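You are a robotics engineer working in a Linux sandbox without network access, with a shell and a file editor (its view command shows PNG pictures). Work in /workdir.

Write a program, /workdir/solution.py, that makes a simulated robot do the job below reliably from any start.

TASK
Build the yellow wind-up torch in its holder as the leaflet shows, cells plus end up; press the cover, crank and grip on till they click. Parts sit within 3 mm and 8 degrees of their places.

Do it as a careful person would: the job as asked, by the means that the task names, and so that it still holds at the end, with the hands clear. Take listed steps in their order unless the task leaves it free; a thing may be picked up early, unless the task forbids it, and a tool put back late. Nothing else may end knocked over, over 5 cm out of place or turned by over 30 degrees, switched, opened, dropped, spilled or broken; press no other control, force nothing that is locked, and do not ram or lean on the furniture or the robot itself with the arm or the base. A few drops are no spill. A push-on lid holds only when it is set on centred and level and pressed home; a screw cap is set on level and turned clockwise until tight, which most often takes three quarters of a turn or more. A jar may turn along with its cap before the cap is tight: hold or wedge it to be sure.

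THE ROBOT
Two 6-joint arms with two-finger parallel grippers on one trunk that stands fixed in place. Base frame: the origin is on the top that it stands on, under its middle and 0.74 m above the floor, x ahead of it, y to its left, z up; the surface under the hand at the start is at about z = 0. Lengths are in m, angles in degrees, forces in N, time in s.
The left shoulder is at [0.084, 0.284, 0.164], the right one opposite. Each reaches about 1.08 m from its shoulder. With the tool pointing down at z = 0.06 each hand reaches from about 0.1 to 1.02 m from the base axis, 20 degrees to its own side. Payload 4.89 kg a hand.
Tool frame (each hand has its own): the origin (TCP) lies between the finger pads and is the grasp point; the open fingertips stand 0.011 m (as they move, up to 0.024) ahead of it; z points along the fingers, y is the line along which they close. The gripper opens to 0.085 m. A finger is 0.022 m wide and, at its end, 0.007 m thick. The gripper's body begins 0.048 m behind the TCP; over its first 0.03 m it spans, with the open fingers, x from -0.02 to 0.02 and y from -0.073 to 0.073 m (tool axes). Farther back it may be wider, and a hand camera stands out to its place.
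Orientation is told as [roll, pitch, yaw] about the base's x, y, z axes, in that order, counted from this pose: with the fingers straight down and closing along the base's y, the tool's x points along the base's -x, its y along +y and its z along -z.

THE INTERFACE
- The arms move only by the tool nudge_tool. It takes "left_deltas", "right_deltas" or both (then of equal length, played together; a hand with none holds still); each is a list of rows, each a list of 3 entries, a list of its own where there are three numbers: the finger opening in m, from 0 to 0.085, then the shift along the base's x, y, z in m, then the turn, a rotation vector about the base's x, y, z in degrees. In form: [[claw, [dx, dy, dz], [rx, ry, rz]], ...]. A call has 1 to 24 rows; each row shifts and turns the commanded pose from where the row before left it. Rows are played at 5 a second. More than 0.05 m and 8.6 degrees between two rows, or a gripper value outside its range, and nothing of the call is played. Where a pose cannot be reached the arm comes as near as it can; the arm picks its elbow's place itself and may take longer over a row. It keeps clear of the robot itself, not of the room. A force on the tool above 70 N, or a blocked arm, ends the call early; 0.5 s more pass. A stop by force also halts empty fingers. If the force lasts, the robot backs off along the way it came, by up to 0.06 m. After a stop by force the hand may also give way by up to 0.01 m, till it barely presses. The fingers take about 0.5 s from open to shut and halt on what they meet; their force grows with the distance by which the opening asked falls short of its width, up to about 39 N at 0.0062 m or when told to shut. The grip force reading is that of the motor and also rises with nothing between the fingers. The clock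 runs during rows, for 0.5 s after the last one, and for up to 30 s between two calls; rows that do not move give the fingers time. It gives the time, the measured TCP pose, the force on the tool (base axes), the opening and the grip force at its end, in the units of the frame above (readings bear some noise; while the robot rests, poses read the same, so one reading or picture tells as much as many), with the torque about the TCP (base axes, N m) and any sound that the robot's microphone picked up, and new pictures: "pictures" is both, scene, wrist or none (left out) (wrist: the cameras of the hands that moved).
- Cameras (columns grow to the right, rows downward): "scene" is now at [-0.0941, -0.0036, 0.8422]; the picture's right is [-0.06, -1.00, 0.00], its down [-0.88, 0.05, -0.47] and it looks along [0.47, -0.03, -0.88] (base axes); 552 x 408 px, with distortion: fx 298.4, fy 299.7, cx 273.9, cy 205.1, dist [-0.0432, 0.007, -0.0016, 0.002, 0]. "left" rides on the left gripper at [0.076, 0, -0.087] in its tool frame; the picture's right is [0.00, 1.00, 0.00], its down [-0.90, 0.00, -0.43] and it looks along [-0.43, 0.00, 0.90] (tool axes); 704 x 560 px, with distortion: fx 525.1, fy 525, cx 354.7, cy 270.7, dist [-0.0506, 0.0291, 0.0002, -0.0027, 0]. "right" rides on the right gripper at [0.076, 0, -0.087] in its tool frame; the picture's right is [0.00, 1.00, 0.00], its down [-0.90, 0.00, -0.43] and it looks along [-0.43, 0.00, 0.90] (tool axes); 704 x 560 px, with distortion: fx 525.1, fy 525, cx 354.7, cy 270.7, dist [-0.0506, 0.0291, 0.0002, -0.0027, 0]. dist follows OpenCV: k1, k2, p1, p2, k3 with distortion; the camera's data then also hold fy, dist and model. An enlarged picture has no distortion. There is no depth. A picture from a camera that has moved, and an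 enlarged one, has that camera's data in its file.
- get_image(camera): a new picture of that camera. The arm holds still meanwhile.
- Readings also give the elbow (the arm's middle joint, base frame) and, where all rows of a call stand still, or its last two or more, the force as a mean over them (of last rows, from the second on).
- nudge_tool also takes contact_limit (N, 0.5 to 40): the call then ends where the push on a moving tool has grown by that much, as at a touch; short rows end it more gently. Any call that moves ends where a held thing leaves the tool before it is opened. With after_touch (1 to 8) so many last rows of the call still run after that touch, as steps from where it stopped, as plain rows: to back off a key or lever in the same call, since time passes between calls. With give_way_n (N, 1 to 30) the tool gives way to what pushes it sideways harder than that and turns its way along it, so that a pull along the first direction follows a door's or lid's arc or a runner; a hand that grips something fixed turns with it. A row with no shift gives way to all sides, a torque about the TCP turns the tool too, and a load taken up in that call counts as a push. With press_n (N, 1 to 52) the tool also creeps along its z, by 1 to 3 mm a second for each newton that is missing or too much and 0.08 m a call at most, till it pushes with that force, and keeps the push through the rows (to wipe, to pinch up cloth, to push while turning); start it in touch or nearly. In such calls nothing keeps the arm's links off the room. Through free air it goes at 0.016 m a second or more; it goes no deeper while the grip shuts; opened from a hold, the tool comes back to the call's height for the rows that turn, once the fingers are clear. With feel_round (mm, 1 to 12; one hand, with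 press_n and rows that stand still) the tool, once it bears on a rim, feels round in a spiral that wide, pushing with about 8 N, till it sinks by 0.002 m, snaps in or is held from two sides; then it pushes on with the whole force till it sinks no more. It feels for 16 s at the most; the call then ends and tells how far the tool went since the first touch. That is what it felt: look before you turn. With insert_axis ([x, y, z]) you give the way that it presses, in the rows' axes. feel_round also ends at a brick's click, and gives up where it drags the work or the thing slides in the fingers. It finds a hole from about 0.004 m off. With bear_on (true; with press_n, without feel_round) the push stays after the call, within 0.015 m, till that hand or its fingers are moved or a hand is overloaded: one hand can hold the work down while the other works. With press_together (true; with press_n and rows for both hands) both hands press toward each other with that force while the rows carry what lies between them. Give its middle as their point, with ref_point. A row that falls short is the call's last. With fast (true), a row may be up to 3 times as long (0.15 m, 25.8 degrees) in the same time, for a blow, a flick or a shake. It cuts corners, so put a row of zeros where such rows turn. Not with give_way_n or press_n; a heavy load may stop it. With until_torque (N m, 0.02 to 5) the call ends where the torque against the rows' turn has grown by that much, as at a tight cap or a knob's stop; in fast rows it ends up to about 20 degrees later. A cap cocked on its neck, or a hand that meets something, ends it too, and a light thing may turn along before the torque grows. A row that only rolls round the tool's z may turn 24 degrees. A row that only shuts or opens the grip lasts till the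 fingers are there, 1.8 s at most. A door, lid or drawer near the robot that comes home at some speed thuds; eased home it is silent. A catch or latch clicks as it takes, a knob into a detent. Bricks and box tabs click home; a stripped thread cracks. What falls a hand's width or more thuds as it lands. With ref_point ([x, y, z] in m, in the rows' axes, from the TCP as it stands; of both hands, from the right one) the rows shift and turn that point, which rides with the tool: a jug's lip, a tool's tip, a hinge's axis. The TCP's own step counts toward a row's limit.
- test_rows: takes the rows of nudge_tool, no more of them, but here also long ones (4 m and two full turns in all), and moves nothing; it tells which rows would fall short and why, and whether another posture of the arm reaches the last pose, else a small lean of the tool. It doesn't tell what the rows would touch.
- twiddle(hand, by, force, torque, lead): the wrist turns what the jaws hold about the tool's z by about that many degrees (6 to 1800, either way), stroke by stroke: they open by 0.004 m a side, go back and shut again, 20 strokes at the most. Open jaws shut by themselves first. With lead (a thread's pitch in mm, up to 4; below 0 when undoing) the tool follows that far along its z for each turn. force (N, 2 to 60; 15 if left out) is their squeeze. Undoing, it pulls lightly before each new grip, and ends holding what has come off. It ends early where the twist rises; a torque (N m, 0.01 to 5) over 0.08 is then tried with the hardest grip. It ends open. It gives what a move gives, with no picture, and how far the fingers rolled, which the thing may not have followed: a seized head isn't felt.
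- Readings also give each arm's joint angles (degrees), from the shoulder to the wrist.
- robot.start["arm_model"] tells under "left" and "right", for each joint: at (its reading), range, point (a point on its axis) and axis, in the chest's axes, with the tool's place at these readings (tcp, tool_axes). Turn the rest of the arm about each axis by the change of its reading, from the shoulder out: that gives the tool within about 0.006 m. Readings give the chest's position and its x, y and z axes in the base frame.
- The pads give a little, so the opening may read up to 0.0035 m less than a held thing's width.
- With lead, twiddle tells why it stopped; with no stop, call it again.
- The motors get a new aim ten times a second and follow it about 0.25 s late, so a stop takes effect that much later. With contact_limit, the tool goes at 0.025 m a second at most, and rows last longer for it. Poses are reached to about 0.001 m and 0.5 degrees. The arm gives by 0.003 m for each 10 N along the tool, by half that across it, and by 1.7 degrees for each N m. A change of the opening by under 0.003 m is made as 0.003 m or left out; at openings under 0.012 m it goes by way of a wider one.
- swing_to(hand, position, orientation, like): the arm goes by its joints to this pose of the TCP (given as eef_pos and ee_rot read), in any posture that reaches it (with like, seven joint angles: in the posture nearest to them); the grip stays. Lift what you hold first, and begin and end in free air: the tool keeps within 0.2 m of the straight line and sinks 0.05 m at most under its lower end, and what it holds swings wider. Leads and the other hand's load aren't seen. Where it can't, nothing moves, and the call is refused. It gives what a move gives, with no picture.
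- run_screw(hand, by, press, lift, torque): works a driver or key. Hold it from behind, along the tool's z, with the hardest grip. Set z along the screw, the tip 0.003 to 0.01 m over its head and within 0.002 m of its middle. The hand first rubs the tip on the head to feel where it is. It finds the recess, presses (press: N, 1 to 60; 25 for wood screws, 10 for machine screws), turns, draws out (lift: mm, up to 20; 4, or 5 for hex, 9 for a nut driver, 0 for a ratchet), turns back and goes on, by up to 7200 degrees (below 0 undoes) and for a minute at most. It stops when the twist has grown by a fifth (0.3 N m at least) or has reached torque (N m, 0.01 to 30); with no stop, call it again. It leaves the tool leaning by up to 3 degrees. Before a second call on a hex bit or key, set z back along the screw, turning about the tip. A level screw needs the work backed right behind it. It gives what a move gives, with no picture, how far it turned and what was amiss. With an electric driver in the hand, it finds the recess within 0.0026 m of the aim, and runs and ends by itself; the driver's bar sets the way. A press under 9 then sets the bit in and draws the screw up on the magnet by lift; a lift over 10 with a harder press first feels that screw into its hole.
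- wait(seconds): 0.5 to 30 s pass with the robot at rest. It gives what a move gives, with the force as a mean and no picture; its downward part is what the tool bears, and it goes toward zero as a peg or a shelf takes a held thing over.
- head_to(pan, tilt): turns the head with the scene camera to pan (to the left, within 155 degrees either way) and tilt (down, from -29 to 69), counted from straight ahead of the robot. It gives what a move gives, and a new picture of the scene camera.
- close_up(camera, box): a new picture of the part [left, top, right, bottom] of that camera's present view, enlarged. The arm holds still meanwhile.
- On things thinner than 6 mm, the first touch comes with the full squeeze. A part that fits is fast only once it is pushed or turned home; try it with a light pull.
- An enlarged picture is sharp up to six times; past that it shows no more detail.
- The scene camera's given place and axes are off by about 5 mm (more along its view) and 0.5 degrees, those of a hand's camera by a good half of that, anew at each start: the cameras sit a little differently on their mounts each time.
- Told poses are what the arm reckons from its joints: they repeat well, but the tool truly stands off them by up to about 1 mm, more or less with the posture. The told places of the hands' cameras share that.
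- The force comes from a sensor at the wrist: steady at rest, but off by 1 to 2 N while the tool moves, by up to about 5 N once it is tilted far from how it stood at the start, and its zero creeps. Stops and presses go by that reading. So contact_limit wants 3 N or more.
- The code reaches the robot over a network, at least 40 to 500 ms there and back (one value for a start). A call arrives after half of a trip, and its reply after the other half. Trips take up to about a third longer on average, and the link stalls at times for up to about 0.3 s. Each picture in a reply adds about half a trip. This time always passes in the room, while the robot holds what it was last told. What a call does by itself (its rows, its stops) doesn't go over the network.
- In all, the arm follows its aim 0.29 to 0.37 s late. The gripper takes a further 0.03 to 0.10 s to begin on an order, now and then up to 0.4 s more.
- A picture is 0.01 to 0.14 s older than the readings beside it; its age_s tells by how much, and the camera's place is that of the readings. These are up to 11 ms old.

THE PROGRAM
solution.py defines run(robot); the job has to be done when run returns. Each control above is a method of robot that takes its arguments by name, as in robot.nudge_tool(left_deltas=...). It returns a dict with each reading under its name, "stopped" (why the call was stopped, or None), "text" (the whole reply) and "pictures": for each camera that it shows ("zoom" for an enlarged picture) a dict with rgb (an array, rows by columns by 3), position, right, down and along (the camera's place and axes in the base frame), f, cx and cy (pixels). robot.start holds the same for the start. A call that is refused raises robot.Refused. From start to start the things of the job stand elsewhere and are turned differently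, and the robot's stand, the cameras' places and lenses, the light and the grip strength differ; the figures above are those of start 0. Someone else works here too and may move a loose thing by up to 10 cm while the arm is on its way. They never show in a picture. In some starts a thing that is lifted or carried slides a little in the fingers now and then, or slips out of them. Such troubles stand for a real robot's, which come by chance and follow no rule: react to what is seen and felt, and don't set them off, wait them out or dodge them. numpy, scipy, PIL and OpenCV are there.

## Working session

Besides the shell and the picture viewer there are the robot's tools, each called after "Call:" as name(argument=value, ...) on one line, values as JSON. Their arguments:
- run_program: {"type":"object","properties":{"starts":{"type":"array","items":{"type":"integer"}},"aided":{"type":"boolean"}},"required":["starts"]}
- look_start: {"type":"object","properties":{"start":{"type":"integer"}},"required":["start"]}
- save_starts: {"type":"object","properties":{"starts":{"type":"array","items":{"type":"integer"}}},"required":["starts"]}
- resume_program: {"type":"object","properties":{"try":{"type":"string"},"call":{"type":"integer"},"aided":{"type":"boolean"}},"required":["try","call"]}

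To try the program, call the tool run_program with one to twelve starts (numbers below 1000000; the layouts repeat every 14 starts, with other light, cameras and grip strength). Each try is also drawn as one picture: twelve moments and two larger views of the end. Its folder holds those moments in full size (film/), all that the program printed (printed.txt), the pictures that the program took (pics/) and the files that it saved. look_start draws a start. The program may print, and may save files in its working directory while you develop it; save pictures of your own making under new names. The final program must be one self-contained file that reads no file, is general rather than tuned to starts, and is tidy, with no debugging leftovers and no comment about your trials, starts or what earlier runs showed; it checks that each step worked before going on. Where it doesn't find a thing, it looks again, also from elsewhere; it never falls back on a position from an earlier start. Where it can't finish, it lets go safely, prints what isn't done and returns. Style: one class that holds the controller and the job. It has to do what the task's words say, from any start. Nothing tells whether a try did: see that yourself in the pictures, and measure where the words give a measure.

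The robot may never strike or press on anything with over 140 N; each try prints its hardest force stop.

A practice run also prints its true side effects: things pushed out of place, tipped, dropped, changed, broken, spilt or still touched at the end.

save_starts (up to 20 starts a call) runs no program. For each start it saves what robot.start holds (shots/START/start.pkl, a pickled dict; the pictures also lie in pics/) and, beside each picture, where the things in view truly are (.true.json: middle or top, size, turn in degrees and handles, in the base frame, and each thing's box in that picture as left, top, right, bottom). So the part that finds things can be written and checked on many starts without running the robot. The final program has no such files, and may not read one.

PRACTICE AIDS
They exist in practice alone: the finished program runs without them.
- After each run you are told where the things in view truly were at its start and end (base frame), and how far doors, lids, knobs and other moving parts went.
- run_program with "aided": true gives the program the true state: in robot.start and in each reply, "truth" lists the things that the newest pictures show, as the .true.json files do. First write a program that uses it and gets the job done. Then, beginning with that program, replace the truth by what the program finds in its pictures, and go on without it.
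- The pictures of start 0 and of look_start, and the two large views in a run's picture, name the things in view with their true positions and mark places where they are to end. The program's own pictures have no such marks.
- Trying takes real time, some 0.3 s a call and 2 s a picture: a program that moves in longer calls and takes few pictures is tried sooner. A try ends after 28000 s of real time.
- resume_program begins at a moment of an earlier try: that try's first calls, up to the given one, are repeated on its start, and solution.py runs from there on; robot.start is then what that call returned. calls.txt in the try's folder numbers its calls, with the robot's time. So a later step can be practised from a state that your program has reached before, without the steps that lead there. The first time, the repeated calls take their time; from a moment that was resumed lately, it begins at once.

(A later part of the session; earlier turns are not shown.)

```bash
cd /workdir && cat src/10_head.py src/20_arm.py src/60_motion.py
```

```text
"""Builds the wind-up torch in its holder, step by step as the leaflet shows.

Poses are 4 x 4 matrices in the base frame. A hand's frame has its origin at the TCP, z up along
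the fingers and y along their closing line. One arm works while the other is parked out of the way.
"""
import itertools
from types import SimpleNamespace

import cv2
import numpy as np
from scipy import ndimage
from scipy.spatial.transform import Rotation

MM = 0.001
UP = np.array([0.0, 0.0, 1.0])
HANDS = ("left", "right")


def frame(position=(0, 0, 0), yaw=0.0, pitch=0.0, roll=0.0):
    pose = np.eye(4)
    pose[:3, :3] = Rotation.from_euler("xyz", [roll, pitch, yaw], degrees=True).as_matrix()
    pose[:3, 3] = position
    return pose


def moved(pose, shift):
    result = pose.copy()
    result[:3, 3] += shift
    return result


def apply(pose, points):
    return np.asarray(points) @ pose[:3, :3].T + pose[:3, 3]


def inverse(pose):
    return np.linalg.inv(pose)


def yaw_of(pose):
    return np.degrees(np.arctan2(pose[1, 0], pose[0, 0]))


def tilt_of(pose):
    return np.degrees(np.arccos(np.clip(pose[2, 2], -1, 1)))


def wrapped(angle, period=360.0):
    return (angle + period / 2) % period - period / 2


def unit(vectors):
    return vectors / (np.linalg.norm(vectors, axis=-1, keepdims=True) + 1e-12)


def difference(pose, goal):
    """The shift and the rotation vector (degrees) that take pose to goal."""
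    turn = Rotation.from_matrix(goal[:3, :3] @ pose[:3, :3].T).as_rotvec(degrees=True)
    return goal[:3, 3] - pose[:3, 3], turn


# The arms. The right one is described; the left one is its mirror image. A "state" of an arm is
# (x, y, z of the TCP, pitch of the last link, fifth joint, sixth joint): it fixes the posture too.

MIRROR = {"left": np.array([1.0, -1.0, 1.0]), "right": np.ones(3)}
ARM_BASE = np.array([0.06, -0.42, 0.164])
UPPER_ARM, FOREARM, WRIST_OFFSET, WRIST_LINK, HAND_LENGTH = 0.425, 0.392, 0.134, 0.1, 0.242
JOINT_LIMITS = np.array([[-165, -90, 6, -64.5, -165, -172], [165, 108, 161, 270, 165, 172]])
PARKED = np.array([85.0, 0.0, 12.0, 12.0, 90.0, 0.0])
FULL_OPENING = 0.085

# Joint waypoints from the parked pose down to the middle of the table: wrist outward, wrist flipped.
WAY_OUT = {False: np.array([[42, 0, 58, 35, 90, 0], [52, 0, 128, 128, 90, 0]], float),
           True: np.array([[42, 0, 58, 35, 90, 0], [35, 0, 85, -62, -90, 0], [40, 0, 102, -62, -90, 0],
                           [41, 11, 114, -55, -90, 0]], float)}


def tip_depth(opening):
    """How far the fingertips stand beyond the TCP at an opening."""
    return np.sqrt(0.0572 ** 2 - (opening / 2 - 0.0052) ** 2) - 0.0330


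def arm_links(hand, joints):
    """Capsules (from, to, radius) of the arm and the hand's poses, for rows of joint angles."""
    j = np.radians(np.atleast_2d(joints)).T[:, :, None]
    out = np.hstack([np.cos(j[0]), np.sin(j[0]), 0 * j[0]])
    side = np.cross(UP, out)

    def along(angle):
        return np.sin(angle) * out + np.cos(angle) * UP

    base = ARM_BASE + 0 * out
    elbow = base + UPPER_ARM * along(j[1])
    wrist = elbow + FOREARM * along(j[1] + j[2])
    pitch = j[1] + j[2] - j[3]
    link = along(pitch + np.pi / 2)
    knuckle = wrist + WRIST_OFFSET * side
    flange = knuckle + WRIST_LINK * link
    z = np.sin(j[4]) * along(pitch) - np.cos(j[4]) * side
    x = np.cos(j[5]) * link - np.sin(j[5]) * np.cross(z, link)
    mirror = MIRROR[hand]
    poses = np.tile(np.eye(4), (len(out), 1, 1))
    poses[:, :3, :3] = np.stack([x, np.cross(z, x), z], axis=2) * np.outer(mirror, mirror)
    poses[:, :3, 3] = (flange - HAND_LENGTH * z) * mirror
    capsules = [(base, base + 0.145 * side, 0.066), (base + 0.138 * side, elbow + 0.138 * side, 0.052),
                (elbow + 0.005 * side, elbow + 0.16 * side, 0.062), (elbow, wrist, 0.046),
                (wrist - 0.015 * side, knuckle, 0.044), (knuckle - 0.02 * link, flange, 0.044),
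                (flange + 0.02 * z, flange - 0.14 * z, 0.042)]
    return [(a * mirror, b * mirror, r) for a, b, r in capsules], poses


def state_from_joints(hand, joints):
    position = arm_links(hand, joints)[1][0, :3, 3]
    return np.array([*position, joints[1] + joints[2] - joints[3], joints[4], joints[5]])


def joints_from_states(hand, states):
    """Rows of joint angles; NaN where a state is out of reach."""
    states = np.atleast_2d(states)
    x, y, z = (states[:, :3] * MIRROR[hand] - ARM_BASE).T
    pitch, fifth = np.radians(states[:, 3:5]).T
    lateral = WRIST_OFFSET + HAND_LENGTH * np.cos(fifth)
    with np.errstate(invalid="ignore"):
        out = np.sqrt(x * x + y * y - lateral ** 2)
        first = np.arctan2(y, x) - np.arctan2(lateral, out)
        out = out + HAND_LENGTH * np.sin(fifth) * np.sin(pitch) - WRIST_LINK * np.cos(pitch)
        up = z + HAND_LENGTH * np.sin(fifth) * np.cos(pitch) + WRIST_LINK * np.sin(pitch)
        bend = np.arccos((out ** 2 + up ** 2 - UPPER_ARM ** 2 - FOREARM ** 2) / (2 * UPPER_ARM * FOREARM))
    lean = np.arctan2(out, up) - np.arctan2(FOREARM * np.sin(bend), UPPER_ARM + FOREARM * np.cos(bend))
    joints = np.column_stack([np.degrees([first, lean, bend, lean + bend - pitch]).T, states[:, 4:]])
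    joints[~((joints >= JOINT_LIMITS[0]) & (joints <= JOINT_LIMITS[1])).all(axis=1)] = np.nan
    return joints


def state_from_pose(hand, pose, flipped):
    """The state that reaches a pose with the wrist outward or, if flipped, folded inward."""
    mirror = MIRROR[hand]
    x, _, z = (pose[:3, :3] * np.outer(mirror, mirror)).T
    flange = pose[:3, 3] * mirror + HAND_LENGTH * z - ARM_BASE
    first = np.arctan2(flange[1], flange[0]) - np.arcsin(min(1, WRIST_OFFSET / np.hypot(*flange[:2])))
    out = np.array([np.cos(first), np.sin(first), 0])
    side = np.cross(UP, out)
    fifth = np.arccos(-z @ side) * (-1 if flipped else 1)
    upright = (z + np.cos(fifth) * side) / np.sin(fifth)
    link = np.cross(side, upright)
    pitch = wrapped(np.degrees(np.arctan2(upright @ out, upright[2])) - 90) + 90
    sixth = -np.arctan2(x @ np.cross(z, link), x @ link)
    return np.array([*pose[:3, 3], pitch, np.degrees(fifth), np.degrees(sixth)])


def hand_spheres(opening):
    """Rows of x, y, z, radius in the hand's frame that cover the fingers, knuckles and camera."""
    tip, half = -tip_depth(opening), opening / 2
    spheres = [(-0.082, 0, 0.103, 0.03), (-0.05, 0, 0.125, 0.025), (0, 0, 0.075, 0.028)]
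    for side in (-1, 1):
        spheres += [(x, side * (half + 0.0036), tip + z, 0.0042)
                    for x in (-0.0075, 0, 0.0075) for z in (0.0036, 0.011, 0.019)]
        spheres += [(x, side * (half + 0.008), tip + 0.031, 0.009) for x in (-0.004, 0.004)]
        spheres += [(0, side * (half + 0.013), tip + 0.048, 0.016),
                    (0, side * (0.032 + 0.42 * half), 0.07, 0.025)]
    return np.array(spheres)


def capsule_spheres(capsules, count=7):
    share = np.linspace(0, 1, count)[None, :, None]
    centres = np.concatenate([a[:, None] + share * (b - a)[:, None] for a, b, _ in capsules], axis=1)
    return centres, np.repeat([r for _, _, r in capsules], count)


def slab(pose, size, rounding=0.0, margin=0.0):
    """An obstacle: a box about a pose whose four upright edges are rounded."""
    return np.array([*inverse(pose)[:3].ravel(), *(np.array(size) / 2), rounding, margin])


def rod(start, end, radius, margin=0.0):
    start, end = np.array(start, float), np.array(end, float)
    pose = frame((start + end) / 2)
    pose[:3, :3] = Rotation.align_vectors([end - start], [UP])[0].as_matrix()
    return slab(pose, (2 * radius, 2 * radius, np.linalg.norm(end - start)), radius, margin)


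def slab_distances(slabs, points):
    """Signed distances, less the margins, of points (..., 3) from each slab: (..., slabs)."""
    slabs = np.asarray(slabs)
    into = slabs[:, :12].reshape(-1, 4)
    local = np.abs(points @ into[:, :3].T + into[:, 3]).reshape(*points.shape[:-1], len(slabs), 3)
    x, y, z = np.moveaxis(local - slabs[:, 12:15], -1, 0)
    x, y = x + slabs[:, 15], y + slabs[:, 15]
    flat = np.hypot(np.maximum(x, 0), np.maximum(y, 0)) + np.minimum(np.maximum(x, y), 0) - slabs[:, 15]
    return np.hypot(np.maximum(flat, 0), np.maximum(z, 0)) + np.minimum(np.maximum(flat, z), 0) - slabs[:, 16]


def fixed_obstacles():
    """The mast and the arms' feet, and the bounds of the bay, which is taken as walled all round."""
    obstacles = [rod((0, 0, 0), (0, 0, 0.058), 0.05, 0.006), rod((0, 0, 0), (0, 0, 0.09), 0.04, 0.006),
                 slab(frame((-0.018, 0, 0.096)), (0.174, 0.054, 0.024), 0.008, 0.008),
                 slab(frame((-0.075, 0, 0.11)), (0.066, 0.066, 0.04), 0.03, 0.008),
                 rod((0, 0, 0.1), (-0.14, 0, 0.84), 0.018, 0.01),
                 slab(frame((-0.13, 0, 0.87)), (0.16, 0.13, 0.12), 0, 0.01),
                 slab(frame((0.735, 0, 0)), (0.2, 4, 4), 0, 0.015), slab(frame((-0.45, 0, 0)), (0.2, 4, 4), 0, 0.02)]
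    for side in (-1, 1):
        obstacles += [slab(frame((0, side * 0.655, 0)), (4, 0.2, 4), 0, 0.012),
                      slab(frame((0.55, side * 0.42, 0)), (0.22, 0.3, 0.28), 0, 0.01)]
    return obstacles


class TorchBuilder:
    """Finds the parts, plans the arms' motions and carries out the leaflet's steps."""

    def __init__(self, robot):
        self.robot = robot
        self.reading = robot.start
        self.opening = {hand: FULL_OPENING for hand in HANDS}
        self.hand = None
        self.furniture = []
        self.random = np.random.default_rng(0)
        self.init_job()

    # Readings

    def pose(self, hand=None):
        hand = hand or self.hand
        roll, pitch, yaw = self.reading[hand + "_ee_rot"]
        return frame(self.reading[hand + "_eef_pos"], yaw, pitch, roll)

    def joints(self, hand):
        return np.delete(self.reading[hand + "_joint angles"], 2)

    def state(self):
        return state_from_joints(self.hand, self.joints(self.hand))

    def flipped(self):
        return self.joints(self.hand)[4] < 0

    def force(self):
        return np.array(self.reading[self.hand + "_contact_force"])

    def width(self):
        return self.reading[self.hand + "_gripper_width"]

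    # Planning

    def obstacles(self, hand, other_joints=PARKED):
        other = HANDS[hand == "left"]
        foot = ARM_BASE * MIRROR[other]
        result = fixed_obstacles() + self.furniture
        result += [rod(foot * (1, 1, 0), foot * (1, 1, 1.45), 0.062, 0.006)]
        for start, end, radius in arm_links(other, other_joints)[0]:
            extra = 0.7 * radius * unit(end[0] - start[0])
            result.append(rod(start[0] - extra, end[0] + extra, radius, 0.008))
        tool = arm_links(other, other_joints)[1][0]
        result.append(slab(tool @ frame((-0.035, 0, 0.06)), (0.16, 0.15, 0.17), 0.03, 0.01))
        return result

    def clearance(self, hand, states, obstacles, low, spheres):
        """For each state the least gap between arm and obstacles; the low ones count for the hand only."""
        joints = joints_from_states(hand, states)
        gaps = np.full(len(joints), -1.0)
        valid = ~np.isnan(joints[:, 0])
        if valid.any():
            capsules, poses = arm_links(hand, joints[valid])
            arm, arm_radii = capsule_spheres(capsules)
            tool = np.einsum("nij,mj->nmi", poses[:, :3, :3], spheres[:, :3]) + poses[:, None, :3, 3]
            centres, radii = np.hstack([arm, tool]), np.hstack([arm_radii, spheres[:, 3]])
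            foot = ARM_BASE * MIRROR[hand]
            low = [*low, rod(foot * (1, 1, 0), foot * (1, 1, 1.45), 0.062, 0.006)]
            low += [rod(ARM_BASE * m * (1, 1, 0), ARM_BASE * m * (1, 1, 0.25), 0.076, 0.004) for m in MIRROR.values()]
            outer = (slab_distances(obstacles, centres).min(axis=2) - radii).min(axis=1)
            lower = (slab_distances(low, centres[:, 35:]).min(axis=2) - radii[35:]).min(axis=1)
            own = np.linalg.norm(centres[:, 35:, None] - arm[:, None, :14], axis=3)
            own = (own - radii[35:, None] - arm_radii[:14]).min(axis=(1, 2)) - 0.008
            gaps[valid] = np.minimum(np.minimum(outer, lower), own)
        return gaps

    @staticmethod
    def steps_between(start, end):
        change = np.abs(end - start)
        count = max(np.linalg.norm(change[:3]) / 0.012, change[3:5].max() / 2.5, change[5] / 7, 1)
        return np.linspace(start, end, int(np.ceil(count)) + 1)[1:]

    def route(self, goal, is_free, samples):
        """Corner states of a free path from the present state, found by two trees growing together."""
        weights = np.array([1, 1, 1, 0.005, 0.005, 0.0012])
        start = self.state()

        def reach(source, target):
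            steps = self.steps_between(source, target)
            done = 0
            for first in range(0, len(steps), 12):
                free = is_free(steps[first:first + 12])
                done += int(np.argmin(np.append(free, False)))
                if not free.all():
                    break
            return done == len(steps), steps[done - 1] if done else None

        if reach(start, goal)[0]:
            return [goal]
        trees = [[[start]], [[goal]]]
        for turn, target in enumerate(samples):
            joined = []
            for tree in trees[::1 if turn % 2 else -1]:
                branch = min(tree, key=lambda path: np.linalg.norm((path[-1] - target) * weights))
                arrived, last = reach(branch[-1], target)
                if last is None:
                    break
                tree.append(branch + [last])
                target = last
                joined.append(arrived)
            if len(joined) == 2 and joined[1]:
                path = trees[0][-1] + trees[1][-1][-2::-1]
                corners, index = [], 0
                while index < len(path) - 1:
                    index = next(k for k in range(len(path) - 1, index, -1)
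                                 if k == index + 1 or reach(path[index], path[k])[0])
                    corners.append(path[index])
                return corners
        return None

    # Moving

    def nudge(self, rows, **options):
        """Plays rows of (shift, turn) with the present opening; ends at the first stop."""
        rows = [[float(self.opening[self.hand]), [float(v) for v in shift], [float(v) for v in turn]]
                for shift, turn in rows]
        for first in range(0, len(rows), 24):
            self.reading = self.robot.nudge_tool(**{self.hand + "_deltas": rows[first:first + 24]}, **options)
            if self.reading["stopped"]:
                break
        return self.reading["stopped"]

    @staticmethod
    def rows_along(poses, step=0.04):
        rows = []
        for pose, following in zip(poses, poses[1:]):
            shift, turn = difference(pose, following)
            count = int(np.ceil(max(np.linalg.norm(shift) / step, np.linalg.norm(turn) / 8, 1e-6)))
            rows += [(shift / count, turn / count)] * count
        return rows

    def move(self, goal, step=0.04, **options):
        return self.nudge(self.rows_along([self.pose(), goal], step), **options)

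    def rest(self, seconds=0.5):
        self.reading = self.robot.wait(seconds=seconds)

    def swing(self, hand, joints):
        pose = arm_links(hand, joints)[1][0]
        self.reading = self.robot.swing_to(
            hand=hand, position=pose[:3, 3].tolist(), like=np.insert(joints, 2, 0).tolist(),
            orientation=Rotation.from_matrix(pose[:3, :3]).as_euler("xyz", degrees=True).tolist())
        if self.reading["stopped"]:
            raise RuntimeError(f"the {hand} arm was stopped: {self.reading['stopped']}")

    def swing_through(self, hand, waypoints):
        for joints in waypoints:
            start = self.joints(hand)
            change = np.abs(joints - start)
            count = int(np.ceil(max(change[4] / 61, change[:4].max() / 75, 1e-6)))
            for step in np.linspace(start, joints, count + 1)[1:]:
                self.swing(hand, step)

    def park_both(self):
        for hand in HANDS:
            self.swing_through(hand, [np.array([20, 0, 40, 40, 90, 0.0]), PARKED])

    def park(self):
        if self.hand:
            self.leave_table()
            self.swing_through(self.hand, [PARKED])
            self.hand = None

    def leave_table(self):
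        way = WAY_OUT[self.flipped()]
        if not self.travel_to_state(state_from_joints(self.hand, way[-1])):
            raise RuntimeError(f"the {self.hand} arm found no way back from the table")
        self.swing_through(self.hand, way[-2::-1])

    def use_arm(self, hand, flipped):
        """Brings an arm over the table in the given posture, after parking the other one."""
        if hand == self.hand and flipped == self.flipped():
            return
        if hand == self.hand:
            self.leave_table()
        else:
            self.park()
            self.hand = hand
            self.swing_through(hand, WAY_OUT[flipped][:1])
        self.swing_through(hand, WAY_OUT[flipped][1:])

    def travel(self, goal):
        return self.travel_to_state(state_from_pose(self.hand, goal, self.flipped()))

    def travel_to_state(self, goal):
        """Takes the working hand to a state along a free path; tells whether it got there."""
        hand, start = self.hand, self.state()
        obstacles, low = self.obstacles(hand), self.low_obstacles()
        spheres = np.vstack([hand_spheres(self.opening[hand]), self.load_spheres()])
        gaps = self.clearance(hand, [start, goal], obstacles, low, spheres)
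        if gaps[1] < -0.004:
            return False
        least = min(0, *(gaps - 0.001))
        level = (180, -90) if self.flipped() else (0, 90)
        samples = self.random.uniform([-0.04, -0.34, 0.085, 0, 0, -170], [0.34, 0.34, 0.14, 0, 0, 170], (250, 6))
        leans = np.array([level, level, start[3:5], goal[3:5]])
        samples[:, 3:5] = leans[self.random.integers(4, size=len(samples))]
        corners = self.route(goal, lambda states: self.clearance(hand, states, obstacles, low, spheres) >= least,
                             samples)
        if corners is None:
            return False
        states = [start]
        for corner in corners:
            steps = self.steps_between(states[-1], corner)
            stride = 1 if abs(corner[5] - states[-1][5]) > 4 * len(steps) else 2
            states += [*steps[::-stride][::-1], corner]
        poses = arm_links(hand, joints_from_states(hand, states[1:]))[1]
        if self.nudge(self.rows_along([self.pose(), *poses])):
            return False
        shift, turn = difference(self.pose(), poses[-1])
        return np.linalg.norm(shift) < 0.004 and np.linalg.norm(turn) < 2
```

```bash
cd /workdir && cat dv.py geo.py ba.py solution.py mont.py vm.py; ls runs runs/007_start4/v runs/008_start10/v
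```

```text
import sys; sys.path.insert(0,'/workdir')
import os,pickle,time,glob,json
exec(open('/workdir/main.py').read())
np.set_printoptions(precision=4,suppress=True,linewidth=200)
from kin import viewpose
def leaf_from_truth(t):
    return [slab(frame(t['centre'],t['yaw']+90)@frame((0.028,0,-0.016),0,33),(0.06,0.42,0.36),0,0.012)]
class X(TorchBuilder):
    def init_job(s): pass
    def low_obstacles(s): return [slab(frame((0.15,0,0)),(0.6,0.9,0.07),0,0.0)]
    def load_spheres(s): return np.zeros((0,4))
    def save(s,r,name):
        pic=dict(list(r['pictures'].values())[0]); pic['tool']=s.pose(); pic['hand']=s.hand
        os.makedirs('v',exist_ok=True); pickle.dump(pic,open(f'v/{name}.pkl','wb'))
    def view(s,t,az,el,dist,k,tag,upright=False):
        p,R=viewpose(t,az,el,dist,upright); T=frame(p); T[:3,:3]=R
        t0=time.time()
        if not s.travel(T): print('cannot',tag,az,el,s.reading['stopped'],round(time.time()-t0,1)); return
        s.rest(); h=s.hand
        r=s.robot.close_up(camera=h,box=[int(354-352/k),int(271-270/k),int(354+352/k),int(271+270/k)]) if k>1 else s.robot.get_image(camera=h)
        s.save(r,f'{tag}_{az}_{el}')
import numpy as np, cv2, json, pickle
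from PIL import Image
np.set_printoptions(precision=4,suppress=True,linewidth=200)
class Cam:
    def __init__(s,d):
        s.p=np.array(d['position'],float); A=np.array([d['right'],d['down'],d['along']],float)
        U,_,V=np.linalg.svd(A); s.A=U@V
        s.K=np.array([[d['f'],0,d['cx']],[0,d.get('fy',d['f']),d['cy']],[0,0,1.]])
        s.dist=np.array(d.get('dist',np.zeros(5)),float); s.rgb=d.get('rgb')
    def rays(s,uv):
        n=cv2.undistortPoints(np.array(uv,float).reshape(-1,1,2),s.K,s.dist).reshape(-1,2)
        return np.c_[n,np.ones(len(n))]@s.A
    def back(s,uv,z):
        r=s.rays(uv); return s.p+r*((z-s.p[2])/r[:,2])[:,None]
    def proj(s,P):
        v=(np.array(P,float).reshape(-1,3)-s.p)@s.A.T
        return cv2.projectPoints(v,np.zeros(3),np.zeros(3),s.K,s.dist)[0].reshape(-1,2)
def load(f):
    d=json.load(open(f[:-4]+'.json')); d['rgb']=np.array(Image.open(f).convert('RGB')); return Cam(d)
from geo import *
import glob
from scipy.spatial.transform import Rotation as Rot
from scipy.optimize import least_squares
def L(f): return Cam(pickle.load(open(f,'rb')))
def corr(c,x):
    d=Cam.__new__(Cam); d.__dict__.update(c.__dict__)
    d.p=c.p+c.A.T@x[:3]; d.A=Rot.from_rotvec(x[3:6]).as_matrix()@c.A; return d
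def tri(cs,uvs):
    M=np.zeros((3,3));b=np.zeros(3)
    for c,uv in zip(cs,uvs):
        r=c.rays([uv])[0]; r/=np.linalg.norm(r); Q=np.eye(3)-np.outer(r,r); M+=Q; b+=Q@c.p
    return np.linalg.solve(M,b)
def calib(files):
    cs=[L(f) for f in files]; s=cv2.SIFT_create(contrastThreshold=0.02)
    ft=[s.detectAndCompute(cv2.cvtColor(c.rgb,cv2.COLOR_RGB2GRAY),None) for c in cs]; prs=[]
    for i in range(len(cs)):
        for j in range(i):
            m=[a for a,b in cv2.BFMatcher().knnMatch(ft[i][1],ft[j][1],k=2) if a.distance<.75*b.distance]
            a=np.array([ft[i][0][k.queryIdx].pt for k in m])-.25; b=np.array([ft[j][0][k.trainIdx].pt for k in m])-.25
            if len(m)<5: continue
            ok=np.linalg.norm(cs[i].back(a,.008)-cs[j].back(b,.008),axis=1)<0.012
            prs.append((i,j,a[ok],b[ok]))
    def res(x):
        d=[corr(c,x) for c in cs]; o=[]
        for i,j,a,b in prs:
            if len(a)==0: continue
            n=np.cross(d[i].rays(a),d[j].rays(b)); o.append((n@(d[i].p-d[j].p))/np.linalg.norm(n,axis=1)*1000)
        return np.concatenate(o+[x[:3]/.003*.1,x[3:]/.005*.1])
    r=least_squares(res,np.zeros(6),loss='cauchy',f_scale=0.2,x_scale=0.003)
    print(len(r.fun),np.median(abs(r.fun)),r.x[:3]*1000,np.degrees(r.x[3:]))
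    return r.x
def ortho(c,org,ex,ey,xr,yr,res=0.1,grid=5):
    """rectified view on plane org+a*ex+b*ey (mm ranges), with mm grid ticks"""
    a=np.arange(xr[0],xr[1],res); b=np.arange(yr[1],yr[0],-res); A,B=np.meshgrid(a,b)
    P=np.array(org)+(A.reshape(-1,1)*np.array(ex)+B.reshape(-1,1)*np.array(ey))/1000
    uv=c.proj(P).astype(np.float32).reshape(A.shape+(2,)); im=cv2.remap(c.rgb,uv[...,0],uv[...,1],cv2.INTER_CUBIC)
    for x in range(int(np.ceil(xr[0]/grid)*grid),int(xr[1])+1,grid):
        u=int(round((x-xr[0])/res)); cv2.putText(im,str(x),(u-8,12),0,.4,(255,255,0),1)
        for y in range(int(np.ceil(yr[0]/grid)*grid),int(yr[1])+1,grid):
            v=int(round((yr[1]-y)/res)); cv2.drawMarker(im,(u,v),(255,0,255),cv2.MARKER_CROSS,5,1); cv2.putText(im,str(y),(2,v+4),0,.4,(255,255,0),1)
    return im
if __name__=='__main__':
    V='runs/007_start4/v/'
    x=calib(sorted(glob.glob(V+'cal*'))); np.save(V+'x.npy',x)
    m=[corr(L(V+f'mast_{n}.pkl'),x) for n in('-35_25','-60_35','0_25','-20_10')]
    def px(u,v,k): return ((703-(u-598*(k%3))/.85),(559-(v-476*(k//3))/.85))
    print('pole base',tri(m[:3],[px(891,286,1),px(1492,280,2),px(296,762,3)]))
    print('plate front top l',tri(m[:3],[px(921,327,1),px(1542,322,2),px(268,803,3)]))
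    print('plate front top r',tri(m[:3],[px(956,312,1),px(1583,293,2),px(326,803,3)]))
    print('plate front bot l',tri(m[:3],[px(921,341,1),px(1537,344,2),px(268,816,3)]))
    print('ring',tri(m[:2],[px(854,249,1),px(1424,243,2)]))
    for c,uv in((m[3],px(260,5,0)),(m[3],px(283,470,0)),(m[3],px(247,5,0)),(m[0],px(857,5,1))):
        r=c.rays([uv])[0]; print(c.p+r*(-c.p[1]/r[1]))
    print('foot',m[2].back([px(296,871,3),px(254,848,3),px(339,848,3)],0))
import sys; sys.path.insert(0,'/workdir')
from dv import *
def run(robot):
    b=X(robot); b.park_both()
    b.furniture=[slab(frame((0.53,0.019,0),0),(0.2,0.44,0.54),0,0.005)]
    b.use_arm('left',False)
    for az,el,ds in((0,65,.25),(-60,65,.25),(60,65,.25),(100,65,.22),(-100,65,.22),(90,45,.25),(150,75,.24),(30,75,.2)):
        b.view([0.16,0,0.0],az,el,ds,1,'cal')
    C=frame((0.308,0.109,0),-55)
    for i,x in enumerate((-.045,0,.045)):
        p=apply(C,[x,0,0.008])
        for az,el in((-145,88),(-145,55),(125,50),(-55,50),(-145,25)): b.view(p,az,el,.19,3.6,f'case{i}')
    C=frame((0.291,-0.179,0),-89)
    for i,x in enumerate((-.04,.04)):
        p=apply(C,[x,0,0.02])
        for az,el in((180,88),(180,45),(90,45),(-90,45),(150,25)): b.view(p,az,el,.2,2.5,f'cover{i}')
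    b.use_arm('left',True)
    for az,el,ds in((0,65,.2),(90,65,.2),(-90,65,.2)):
        b.view([0.16,0,0.0],az,el,ds,1,'calB')
    for n,p in dict(red=[-.015,.16,.013],white=[.151,.258,.006],blue=[.143,.155,.006],dynamo=[.047,.086,.01]).items():
        for az,el in((0,88),(90,88),(0,45),(90,45),(-90,45),(180,45),(0,30),(180,30)): b.view(p,az,el,.19,4.5,n)
    b.park()
import sys
from PIL import Image
def mont(files,out,cols=2,scale=1.0):
    ims=[Image.open(f).convert('RGB') for f in files]
    ims=[i.resize((int(i.width*scale),int(i.height*scale)),Image.LANCZOS) for i in ims]
    w=max(i.width for i in ims);h=max(i.height for i in ims)
    rows=(len(ims)+cols-1)//cols
    M=Image.new('RGB',(w*cols,h*rows))
    for k,i in enumerate(ims): M.paste(i,((k%cols)*w,(k//cols)*h))
    M.save(out)
if __name__=='__main__':
    mont(sys.argv[4:],sys.argv[1],int(sys.argv[2]),float(sys.argv[3]))
import sys,pickle,glob,os,numpy as np,cv2
from PIL import Image
def vm(files,out,cols,scale=1,flip=True):
    ims=[]
    for f in files:
        im=pickle.load(open(f,'rb'))['rgb']
        if flip: im=im[::-1,::-1]
        im=cv2.resize(np.ascontiguousarray(im),(int(704*scale),int(560*scale)),interpolation=cv2.INTER_AREA)
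        cv2.putText(im,os.path.basename(f)[:-4],(5,18),0,0.6,(255,255,0),1); ims.append(im)
    while len(ims)%cols: ims.append(ims[0]*0)
    Image.fromarray(np.vstack([np.hstack(ims[i:i+cols]) for i in range(0,len(ims),cols)])).save(out)
if __name__=='__main__': vm(sys.argv[4:],sys.argv[1],int(sys.argv[2]),float(sys.argv[3]))
runs:
002_start0
003_start0
004_start0
005_start1
005_start10
005_start11
005_start12
005_start2
005_start3
005_start4
005_start5
005_start6
005_start7
005_start8
005_start9
006_start13
007_start4
008_start10

runs/007_start4/v:
blue_0_20.pkl
board_-45_30.pkl
board_-76_25.pkl
board_0_89.pkl
board_104_35.pkl
board_14_20.pkl
button_0_20.pkl
button_0_89.pkl
cal_-100_65.pkl
cal_-60_65.pkl
cal_0_45.pkl
cal_0_65.pkl
cal_0_85.pkl
cal_100_65.pkl
cal_30_75.pkl
cell_0_20.pkl
cell_0_89.pkl
crank_-45_30.pkl
crank_-76_25.pkl
crank_0_89.pkl
crank_14_20.pkl
dynamo_0_20.pkl
grip_0_35.pkl
grip_0_89.pkl
holderA_0_25.pkl
holderB_0_88.pkl
lens_-45_30.pkl
lens_-76_25.pkl
lens_0_89.pkl
lens_104_35.pkl
lens_14_20.pkl
mast_-20_10.pkl
mast_-35_25.pkl
mast_-60_35.pkl
mast_0_25.pkl
refl_-45_30.pkl
refl_-76_25.pkl
refl_0_89.pkl
refl_14_20.pkl
x.npy

runs/008_start10/v:
blue_-90_45.pkl
blue_0_88.pkl
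blue_180_45.pkl
calB_-90_65.pkl
calB_0_65.pkl
calB_90_65.pkl
cal_-100_65.pkl
cal_0_65.pkl
cal_100_65.pkl
cal_150_75.pkl
cal_30_75.pkl
cal_60_65.pkl
case0_-145_25.pkl
case0_-145_55.pkl
case0_-145_88.pkl
case0_-55_50.pkl
case0_125_50.pkl
case1_-145_25.pkl
case1_-145_55.pkl
case1_-55_50.pkl
case1_125_50.pkl
case2_-145_25.pkl
case2_-145_55.pkl
case2_125_50.pkl
cover0_-90_45.pkl
cover0_150_25.pkl
cover0_180_45.pkl
cover0_90_45.pkl
cover1_-90_45.pkl
cover1_150_25.pkl
cover1_180_45.pkl
cover1_90_45.pkl
dynamo_0_45.pkl
dynamo_90_45.pkl
red_0_30.pkl
red_0_45.pkl
white_-90_45.pkl
white_0_45.pkl
white_180_30.pkl
white_90_88.pkl
x.npy
```

```bash
cd /workdir && ls start0/pics runs/004_start0 runs/004_start0/pics tmp | head -80; cat kin.py dev.py; python vm.py tmp/m.png 3 0.85 runs/008_start10/v/case{0,1,2}_-145_55.pkl runs/008_start10/v/case{0,1,2}_125_50.pkl
```

```text
runs/004_start0:
calls.txt
film
film.png
pics
printed.txt
solution.py
truth.json

runs/004_start0/pics:
000_left.json
000_left.png
000_right.json
000_right.png
000_scene.json
000_scene.png
006_scene.json
006_scene.png
007_zoom.json
007_zoom.png
008_zoom.json
008_zoom.png
009_zoom.json
009_zoom.png
010_zoom.json
010_zoom.png
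011_zoom.json
011_zoom.png
012_zoom.json
012_zoom.png

start0/pics:
000_left.json
000_left.png
000_right.json
000_right.png
000_scene.json
000_scene.png

tmp:
a.png
b.png
way.py
import numpy as np
from scipy.spatial.transform import Rotation as Rot
R0=np.diag([-1.,1.,-1.])
L1,L2,ZS=0.425,0.392,0.164
def rot(axis,a): return Rot.from_rotvec(np.array(axis,float)*np.radians(a)).as_matrix()
def fk(h,q):
    """q: 6 angles; returns dict of points and tool rotation (told orientation matrix)"""
    j1,j2,j4,j5,j6,j7=q
    B=np.array([.06,-.42,ZS]); R1=rot([0,0,1],j1); n=R1[:,1]
    R2=R1@rot([0,1,0],j2); E=B+R2[:,2]*L1
    R3=R1@rot([0,1,0],j2+j4); W=E+R3[:,2]*L2+0.007*n
    R4=R1@rot([0,1,0],j2+j4-j5); W2=W+0.127*n
    R5=R4@rot([-1,0,0],j6-90); W3=W2+R4[:,0]*0.1
    R6=R5@rot([0,0,-1],j7); T=W3-R5[:,2]*0.242
    P=dict(S=B+0.138*n,E=E+.007*n,EU=E+0.138*n,W=W,W2=W2,W3=W3,T=T)
    if h=='left':
        M=np.diag([1.,-1,1]); P={k:M@v for k,v in P.items()}; R6=M@R6@M
    return P,R6
def ikv(h,p,yaw,flip):
    x,y,z=p; 
    if h=='left': y=-y; yaw=-yaw
    dx,dy=x-.06,y+.42; d=np.hypot(dx,dy)
    if d<0.135: return None
    j1=np.degrees(np.arctan2(dy,dx)-np.arcsin(.134/d)); r=np.sqrt(d*d-.134**2)+(0.1 if flip else -0.1)
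    zz=z+.242-ZS; D=np.hypot(r,zz)
    if D>L1+L2: return None
    j4=np.degrees(np.arccos((D*D-L1*L1-L2*L2)/(2*L1*L2)))
    j2=np.degrees(np.arctan2(r,zz)-np.arccos((L1*L1+D*D-L2*L2)/(2*L1*D)))
    j5=j2+j4-(180 if flip else 0); j7=(j1-yaw+(180 if flip else 0)+180)%360-180
    return np.array([j1,j2,j4,j5,-90 if flip else 90,j7])
def q7(q): return [float(v) for v in (q[0],q[1],0,*q[2:])]
def q6(q): return np.array([q[0],q[1],*q[3:]])
if __name__=='__main__':
    import pickle
    np.set_printoptions(precision=4,suppress=True,linewidth=200)
    for s in (0,7,9):
        d=pickle.load(open(f'shots/{s}/start.pkl','rb'))
        for h in('left','right'):
            P,R=fk(h,q6(d['arm_model'][h]['at'])); print(P['T']-d[h+'_eef_pos'],P['E']-d[h+'_elbow'],Rot.from_matrix(R).as_euler('xyz',degrees=True),d[h+'_ee_rot'])
    for h in('left','right'):
      for fl in(0,1):
        q=ikv(h,[.2,.05,.1],30,fl);P,R=fk(h,q);print(q,P['T'],Rot.from_matrix(R).as_euler('xyz',degrees=True))
def ik(h,p,R,flip):
    p=np.array(p,float)
    if h=='left':
        M=np.diag([1.,-1,1]); p=M@p; R=M@R@M
    z6=R[:,2]; w=p+z6*.242-np.array([.06,-.42,ZS]); d=np.hypot(w[0],w[1])
    if d<0.135: return None
    j1=np.arctan2(w[1],w[0])-np.arcsin(.134/d); u=np.array([np.cos(j1),np.sin(j1),0]); n=np.array([-u[1],u[0],0])
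    j6=np.arccos(-z6@n)*(-1 if flip else 1)
    z4=(z6+np.cos(j6)*n)/np.sin(j6); phi=np.arctan2(z4@u,z4[2])
    r=w@u-.1*np.cos(phi); zz=w[2]+.1*np.sin(phi); D=np.hypot(r,zz)
    if D>L1+L2 or D<0.05: return None
    j4=np.arccos((D*D-L1*L1-L2*L2)/(2*L1*L2)); j2=np.arctan2(r,zz)-np.arccos((L1*L1+D*D-L2*L2)/(2*L1*D))
    j5=(np.degrees(j2+j4-phi)+76)%360-76
    x4=np.cross(n,z4); y5=np.cross(z6,x4); j7=-np.arctan2(R[:,0]@y5,R[:,0]@x4)
    return np.array([*np.degrees([j1,j2,j4]),j5,np.degrees(j6),np.degrees(j7)])
CAMP=np.array([.076,0,-.087]); CAMA=np.array([[0,1,0],[-.9034,0,-.4289],[-.4289,0,.9034]])
def viewpose(t,az,el,dist,upright=False):
    a,e=np.radians([az,el]); al=-np.array([np.cos(e)*np.cos(a),np.cos(e)*np.sin(a),np.sin(e)])
    dn=np.array([-np.sin(e)*np.cos(a),-np.sin(e)*np.sin(a),np.cos(e)])*(-1 if upright else 1); rt=np.cross(dn,al)
    T=np.array([rt,dn,al]).T@CAMA; U,_,V=np.linalg.svd(T); T=U@V
    return np.array(t)-al*dist-T@CAMP, T@R0
import numpy as np, cv2, time, pickle, os
from scipy.spatial.transform import Rotation as Rot
R0=np.diag([-1.,1.,-1.])
def rz(a): return Rot.from_euler('z',a,degrees=True).as_matrix()
class D:
    def __init__(s,robot):
        s.r=robot; s.last=robot.start; s.cmd={}; s.grip={}
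        for h in('left','right'):
            s.cmd[h]=s.pose(h); s.grip[h]=s.last[h+'_gripper_width']
        s.n=0
    def pose(s,h):
        return np.array(s.last[h+'_eef_pos'],float), Rot.from_euler('xyz',s.last[h+'_ee_rot'],degrees=True).as_matrix()
    def rows(s,h,p,R,g,step=0.045,ang=8.0):
        p0,R0_=s.cmd[h]
        d=np.array(p)-p0; rv=Rot.from_matrix(R@R0_.T).as_rotvec(degrees=True)
        n=int(max(1,np.ceil(np.linalg.norm(d)/step),np.ceil(np.linalg.norm(rv)/ang)))
        return [[g,(d/n).tolist(),(rv/n).tolist()]]*n
    def go(s,h,p,yaw=None,R=None,g=None,step=0.045,**kw):
        if R is None: R=s.cmd[h][1] if yaw is None else rz(yaw)
        if g is None: g=s.grip[h]
        s.grip[h]=g=min(g,0.085)
        rows=s.rows(h,p,R,g,step)
        for i in range(0,len(rows),24):
            s.last=s.r.nudge_tool(**{h+'_deltas':rows[i:i+24]},**kw)
            if s.last['stopped']: print('STOP',s.last['stopped']); break
        s.cmd[h]=(np.array(p,float),R)
        q,Q=s.pose(h)
        e=np.linalg.norm(q-p)
        if e>0.002 or s.last['stopped']:
            print('short',h,p,q,s.last['text']); s.cmd[h]=(q,Q)
        return s.last
    def img(s,h):
        r=s.r.get_image(camera=h); s.n+=1
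        return r
    def zoom(s,h,P,k=4):
        p,R=s.pose(h); T=R@R0
        c=p+T@np.array([.076,0,-.087]); A=T@np.array([[0,1,0],[-.9034,0,-.4289],[-.4289,0,.9034]]).T
        v=A.T@(np.array(P)-c); u=354.7+525*v[0]/v[2]; w=270.7+525*v[1]/v[2]
        W,H=704/k,560/k
        u=np.clip(u,W/2,704-W/2); w=np.clip(w,H/2,560-H/2)
        return s.r.close_up(camera=h,box=[int(u-W/2),int(w-H/2),int(u+W/2),int(w+H/2)])
    def q(s,h): return q6(s.last[h+'_joint angles'])
    def joints(s,h,q):
        q0=s.q(h); q=np.array(q,float)
        def ok(a,b):
            P=np.array([fk(h,a+(b-a)*t)[0]['T'] for t in np.linspace(0,1,11)])
            d=P[-1]-P[0]; t=np.clip((P-P[0])@d/max(d@d,1e-9),0,1)
            return np.linalg.norm(P-P[0]-t[:,None]*d,axis=1).max()<0.15 and P[:,2].min()>min(P[0,2],P[-1,2])-0.03
        n=1
        while not all(ok(q0+(q-q0)*i/n,q0+(q-q0)*(i+1)/n) for i in range(n)): n+=1
        for i in range(n):
            qi=q0+(q-q0)*(i+1)/n; P,R=fk(h,qi)
            s.last=s.r.swing_to(hand=h,position=P['T'].tolist(),orientation=Rot.from_matrix(R).as_euler('xyz',degrees=True).tolist(),like=q7(qi))
            if s.last['stopped']: print('swing',h,qi.round(1),s.q(h),s.last['clock'],s.last['stopped'])
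        s.cmd[h]=(P['T'],R)
from kin import fk,ikv,q6,q7
def names(r): return {(t['name'],)+tuple(t['centre']):t for t in r.get('truth',[])}
from kin import ik,viewpose
def view(d,h,t,az,el,dist,k,upright=False,flip=0,tag=''):
    p,R=viewpose(t,az,el,dist,upright); q=ik(h,p,R,flip)
    if q is None or abs(q[5])>174 or q[2]>162: print('no ik',tag,az,el); return
    q0=d.q(h)
    if min(fk(h,q0+(q-q0)*s)[0]['T'][2] for s in np.linspace(0,1,12))<0.045: print('low',tag,az,el); return
    try: d.joints(h,q)
    except d.r.Refused as e: print('refused',tag,az,el,str(e)[:100]); return
    d.r.wait(seconds=0.5)
    r=d.r.close_up(camera=h,box=[int(354-352/k),int(271-270/k),int(354+352/k),int(271+270/k)]) if k>1 else d.r.get_image(camera=h)
    d.last=d.r.wait(seconds=0.5)
    save(d,h,r,f'{tag}_{az}_{el}')
def save(d,h,r,name):
    pic=dict(list(r['pictures'].values())[0]); pic['tool']=d.pose(h); pic['q']=d.q(h); pic['hand']=h
    os.makedirs('v',exist_ok=True); pickle.dump(pic,open(f'v/{name}.pkl','wb'))
```

View /workdir/tmp/m.png

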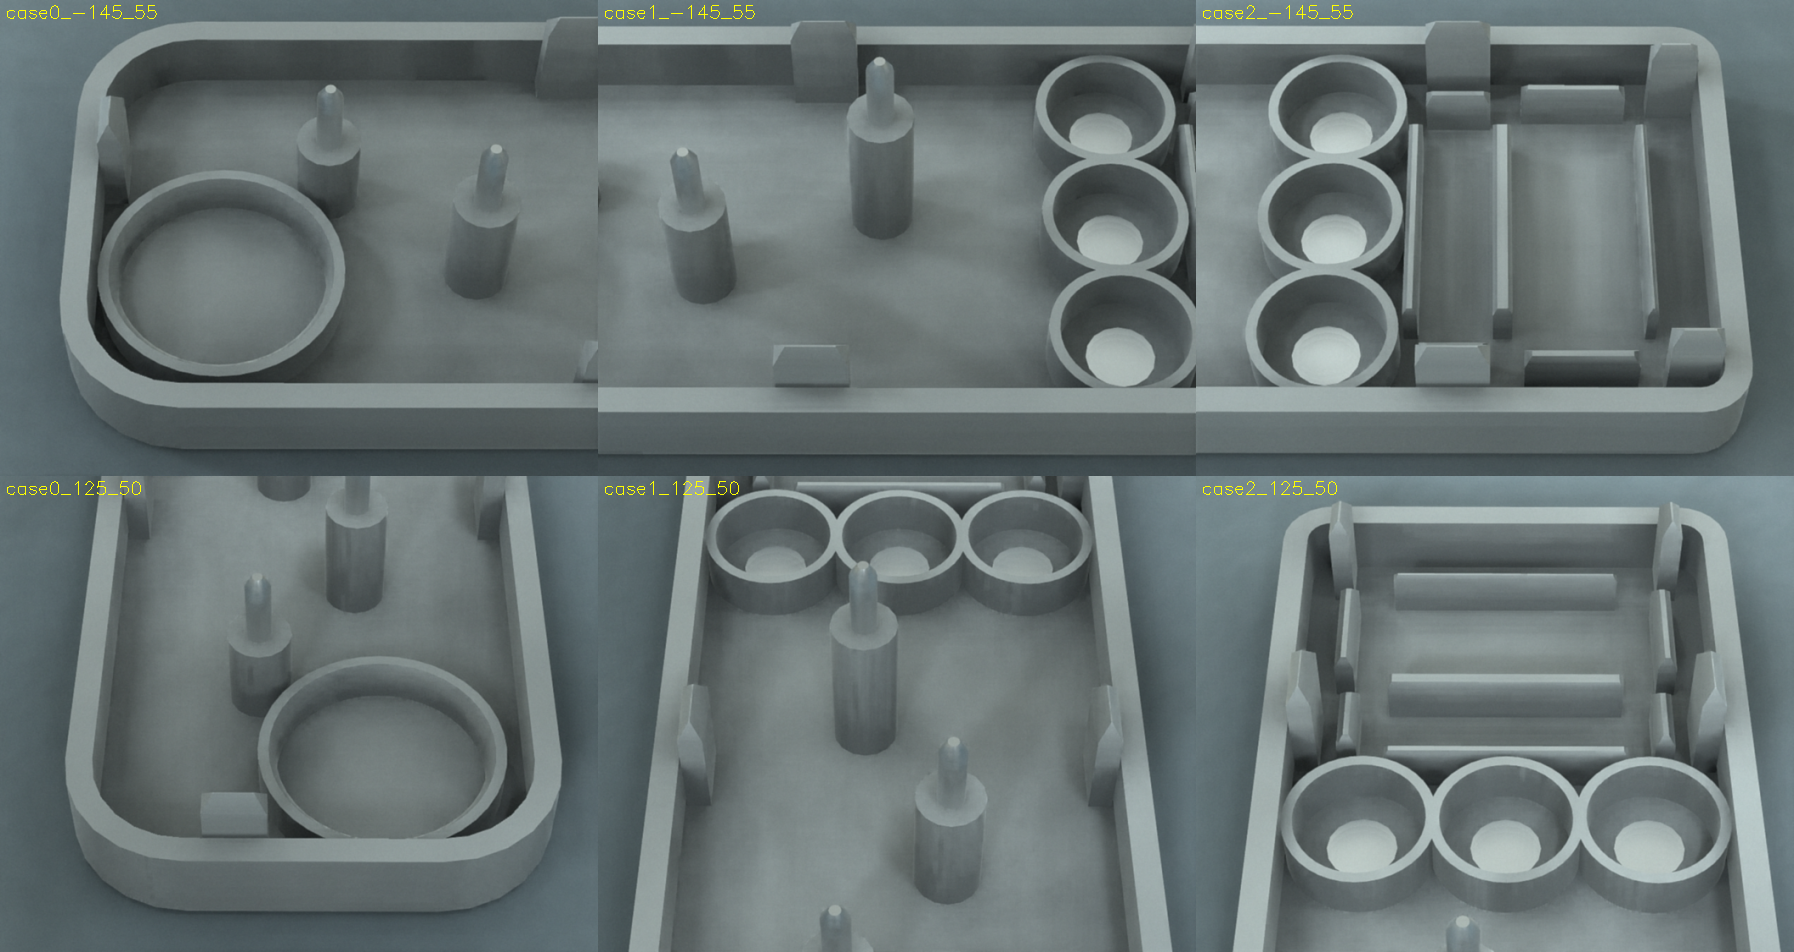

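```bash
cd /workdir && A=runs/007_start4/v; B=runs/008_start10/v; python vm.py tmp/m.png 4 0.68 $B/red_0_30.pkl $B/white_180_30.pkl $B/white_90_88.pkl $B/dynamo_0_45.pkl $A/cell_0_20.pkl $A/button_0_20.pkl $A/grip_0_35.pkl $A/crank_-45_30.pkl $A/board_-45_30.pkl $A/refl_-45_30.pkl $A/lens_14_20.pkl $A/crank_0_89.pkl; python vm.py tmp/m2.png 3 0.85 $B/cal_0_65.pkl $A/holderA_0_25.pkl $A/holderB_0_88.pkl $B/cover0_180_45.pkl $B/cover1_150_25.pkl $B/cover1_90_45.pkl
```

```text
(no output)
```

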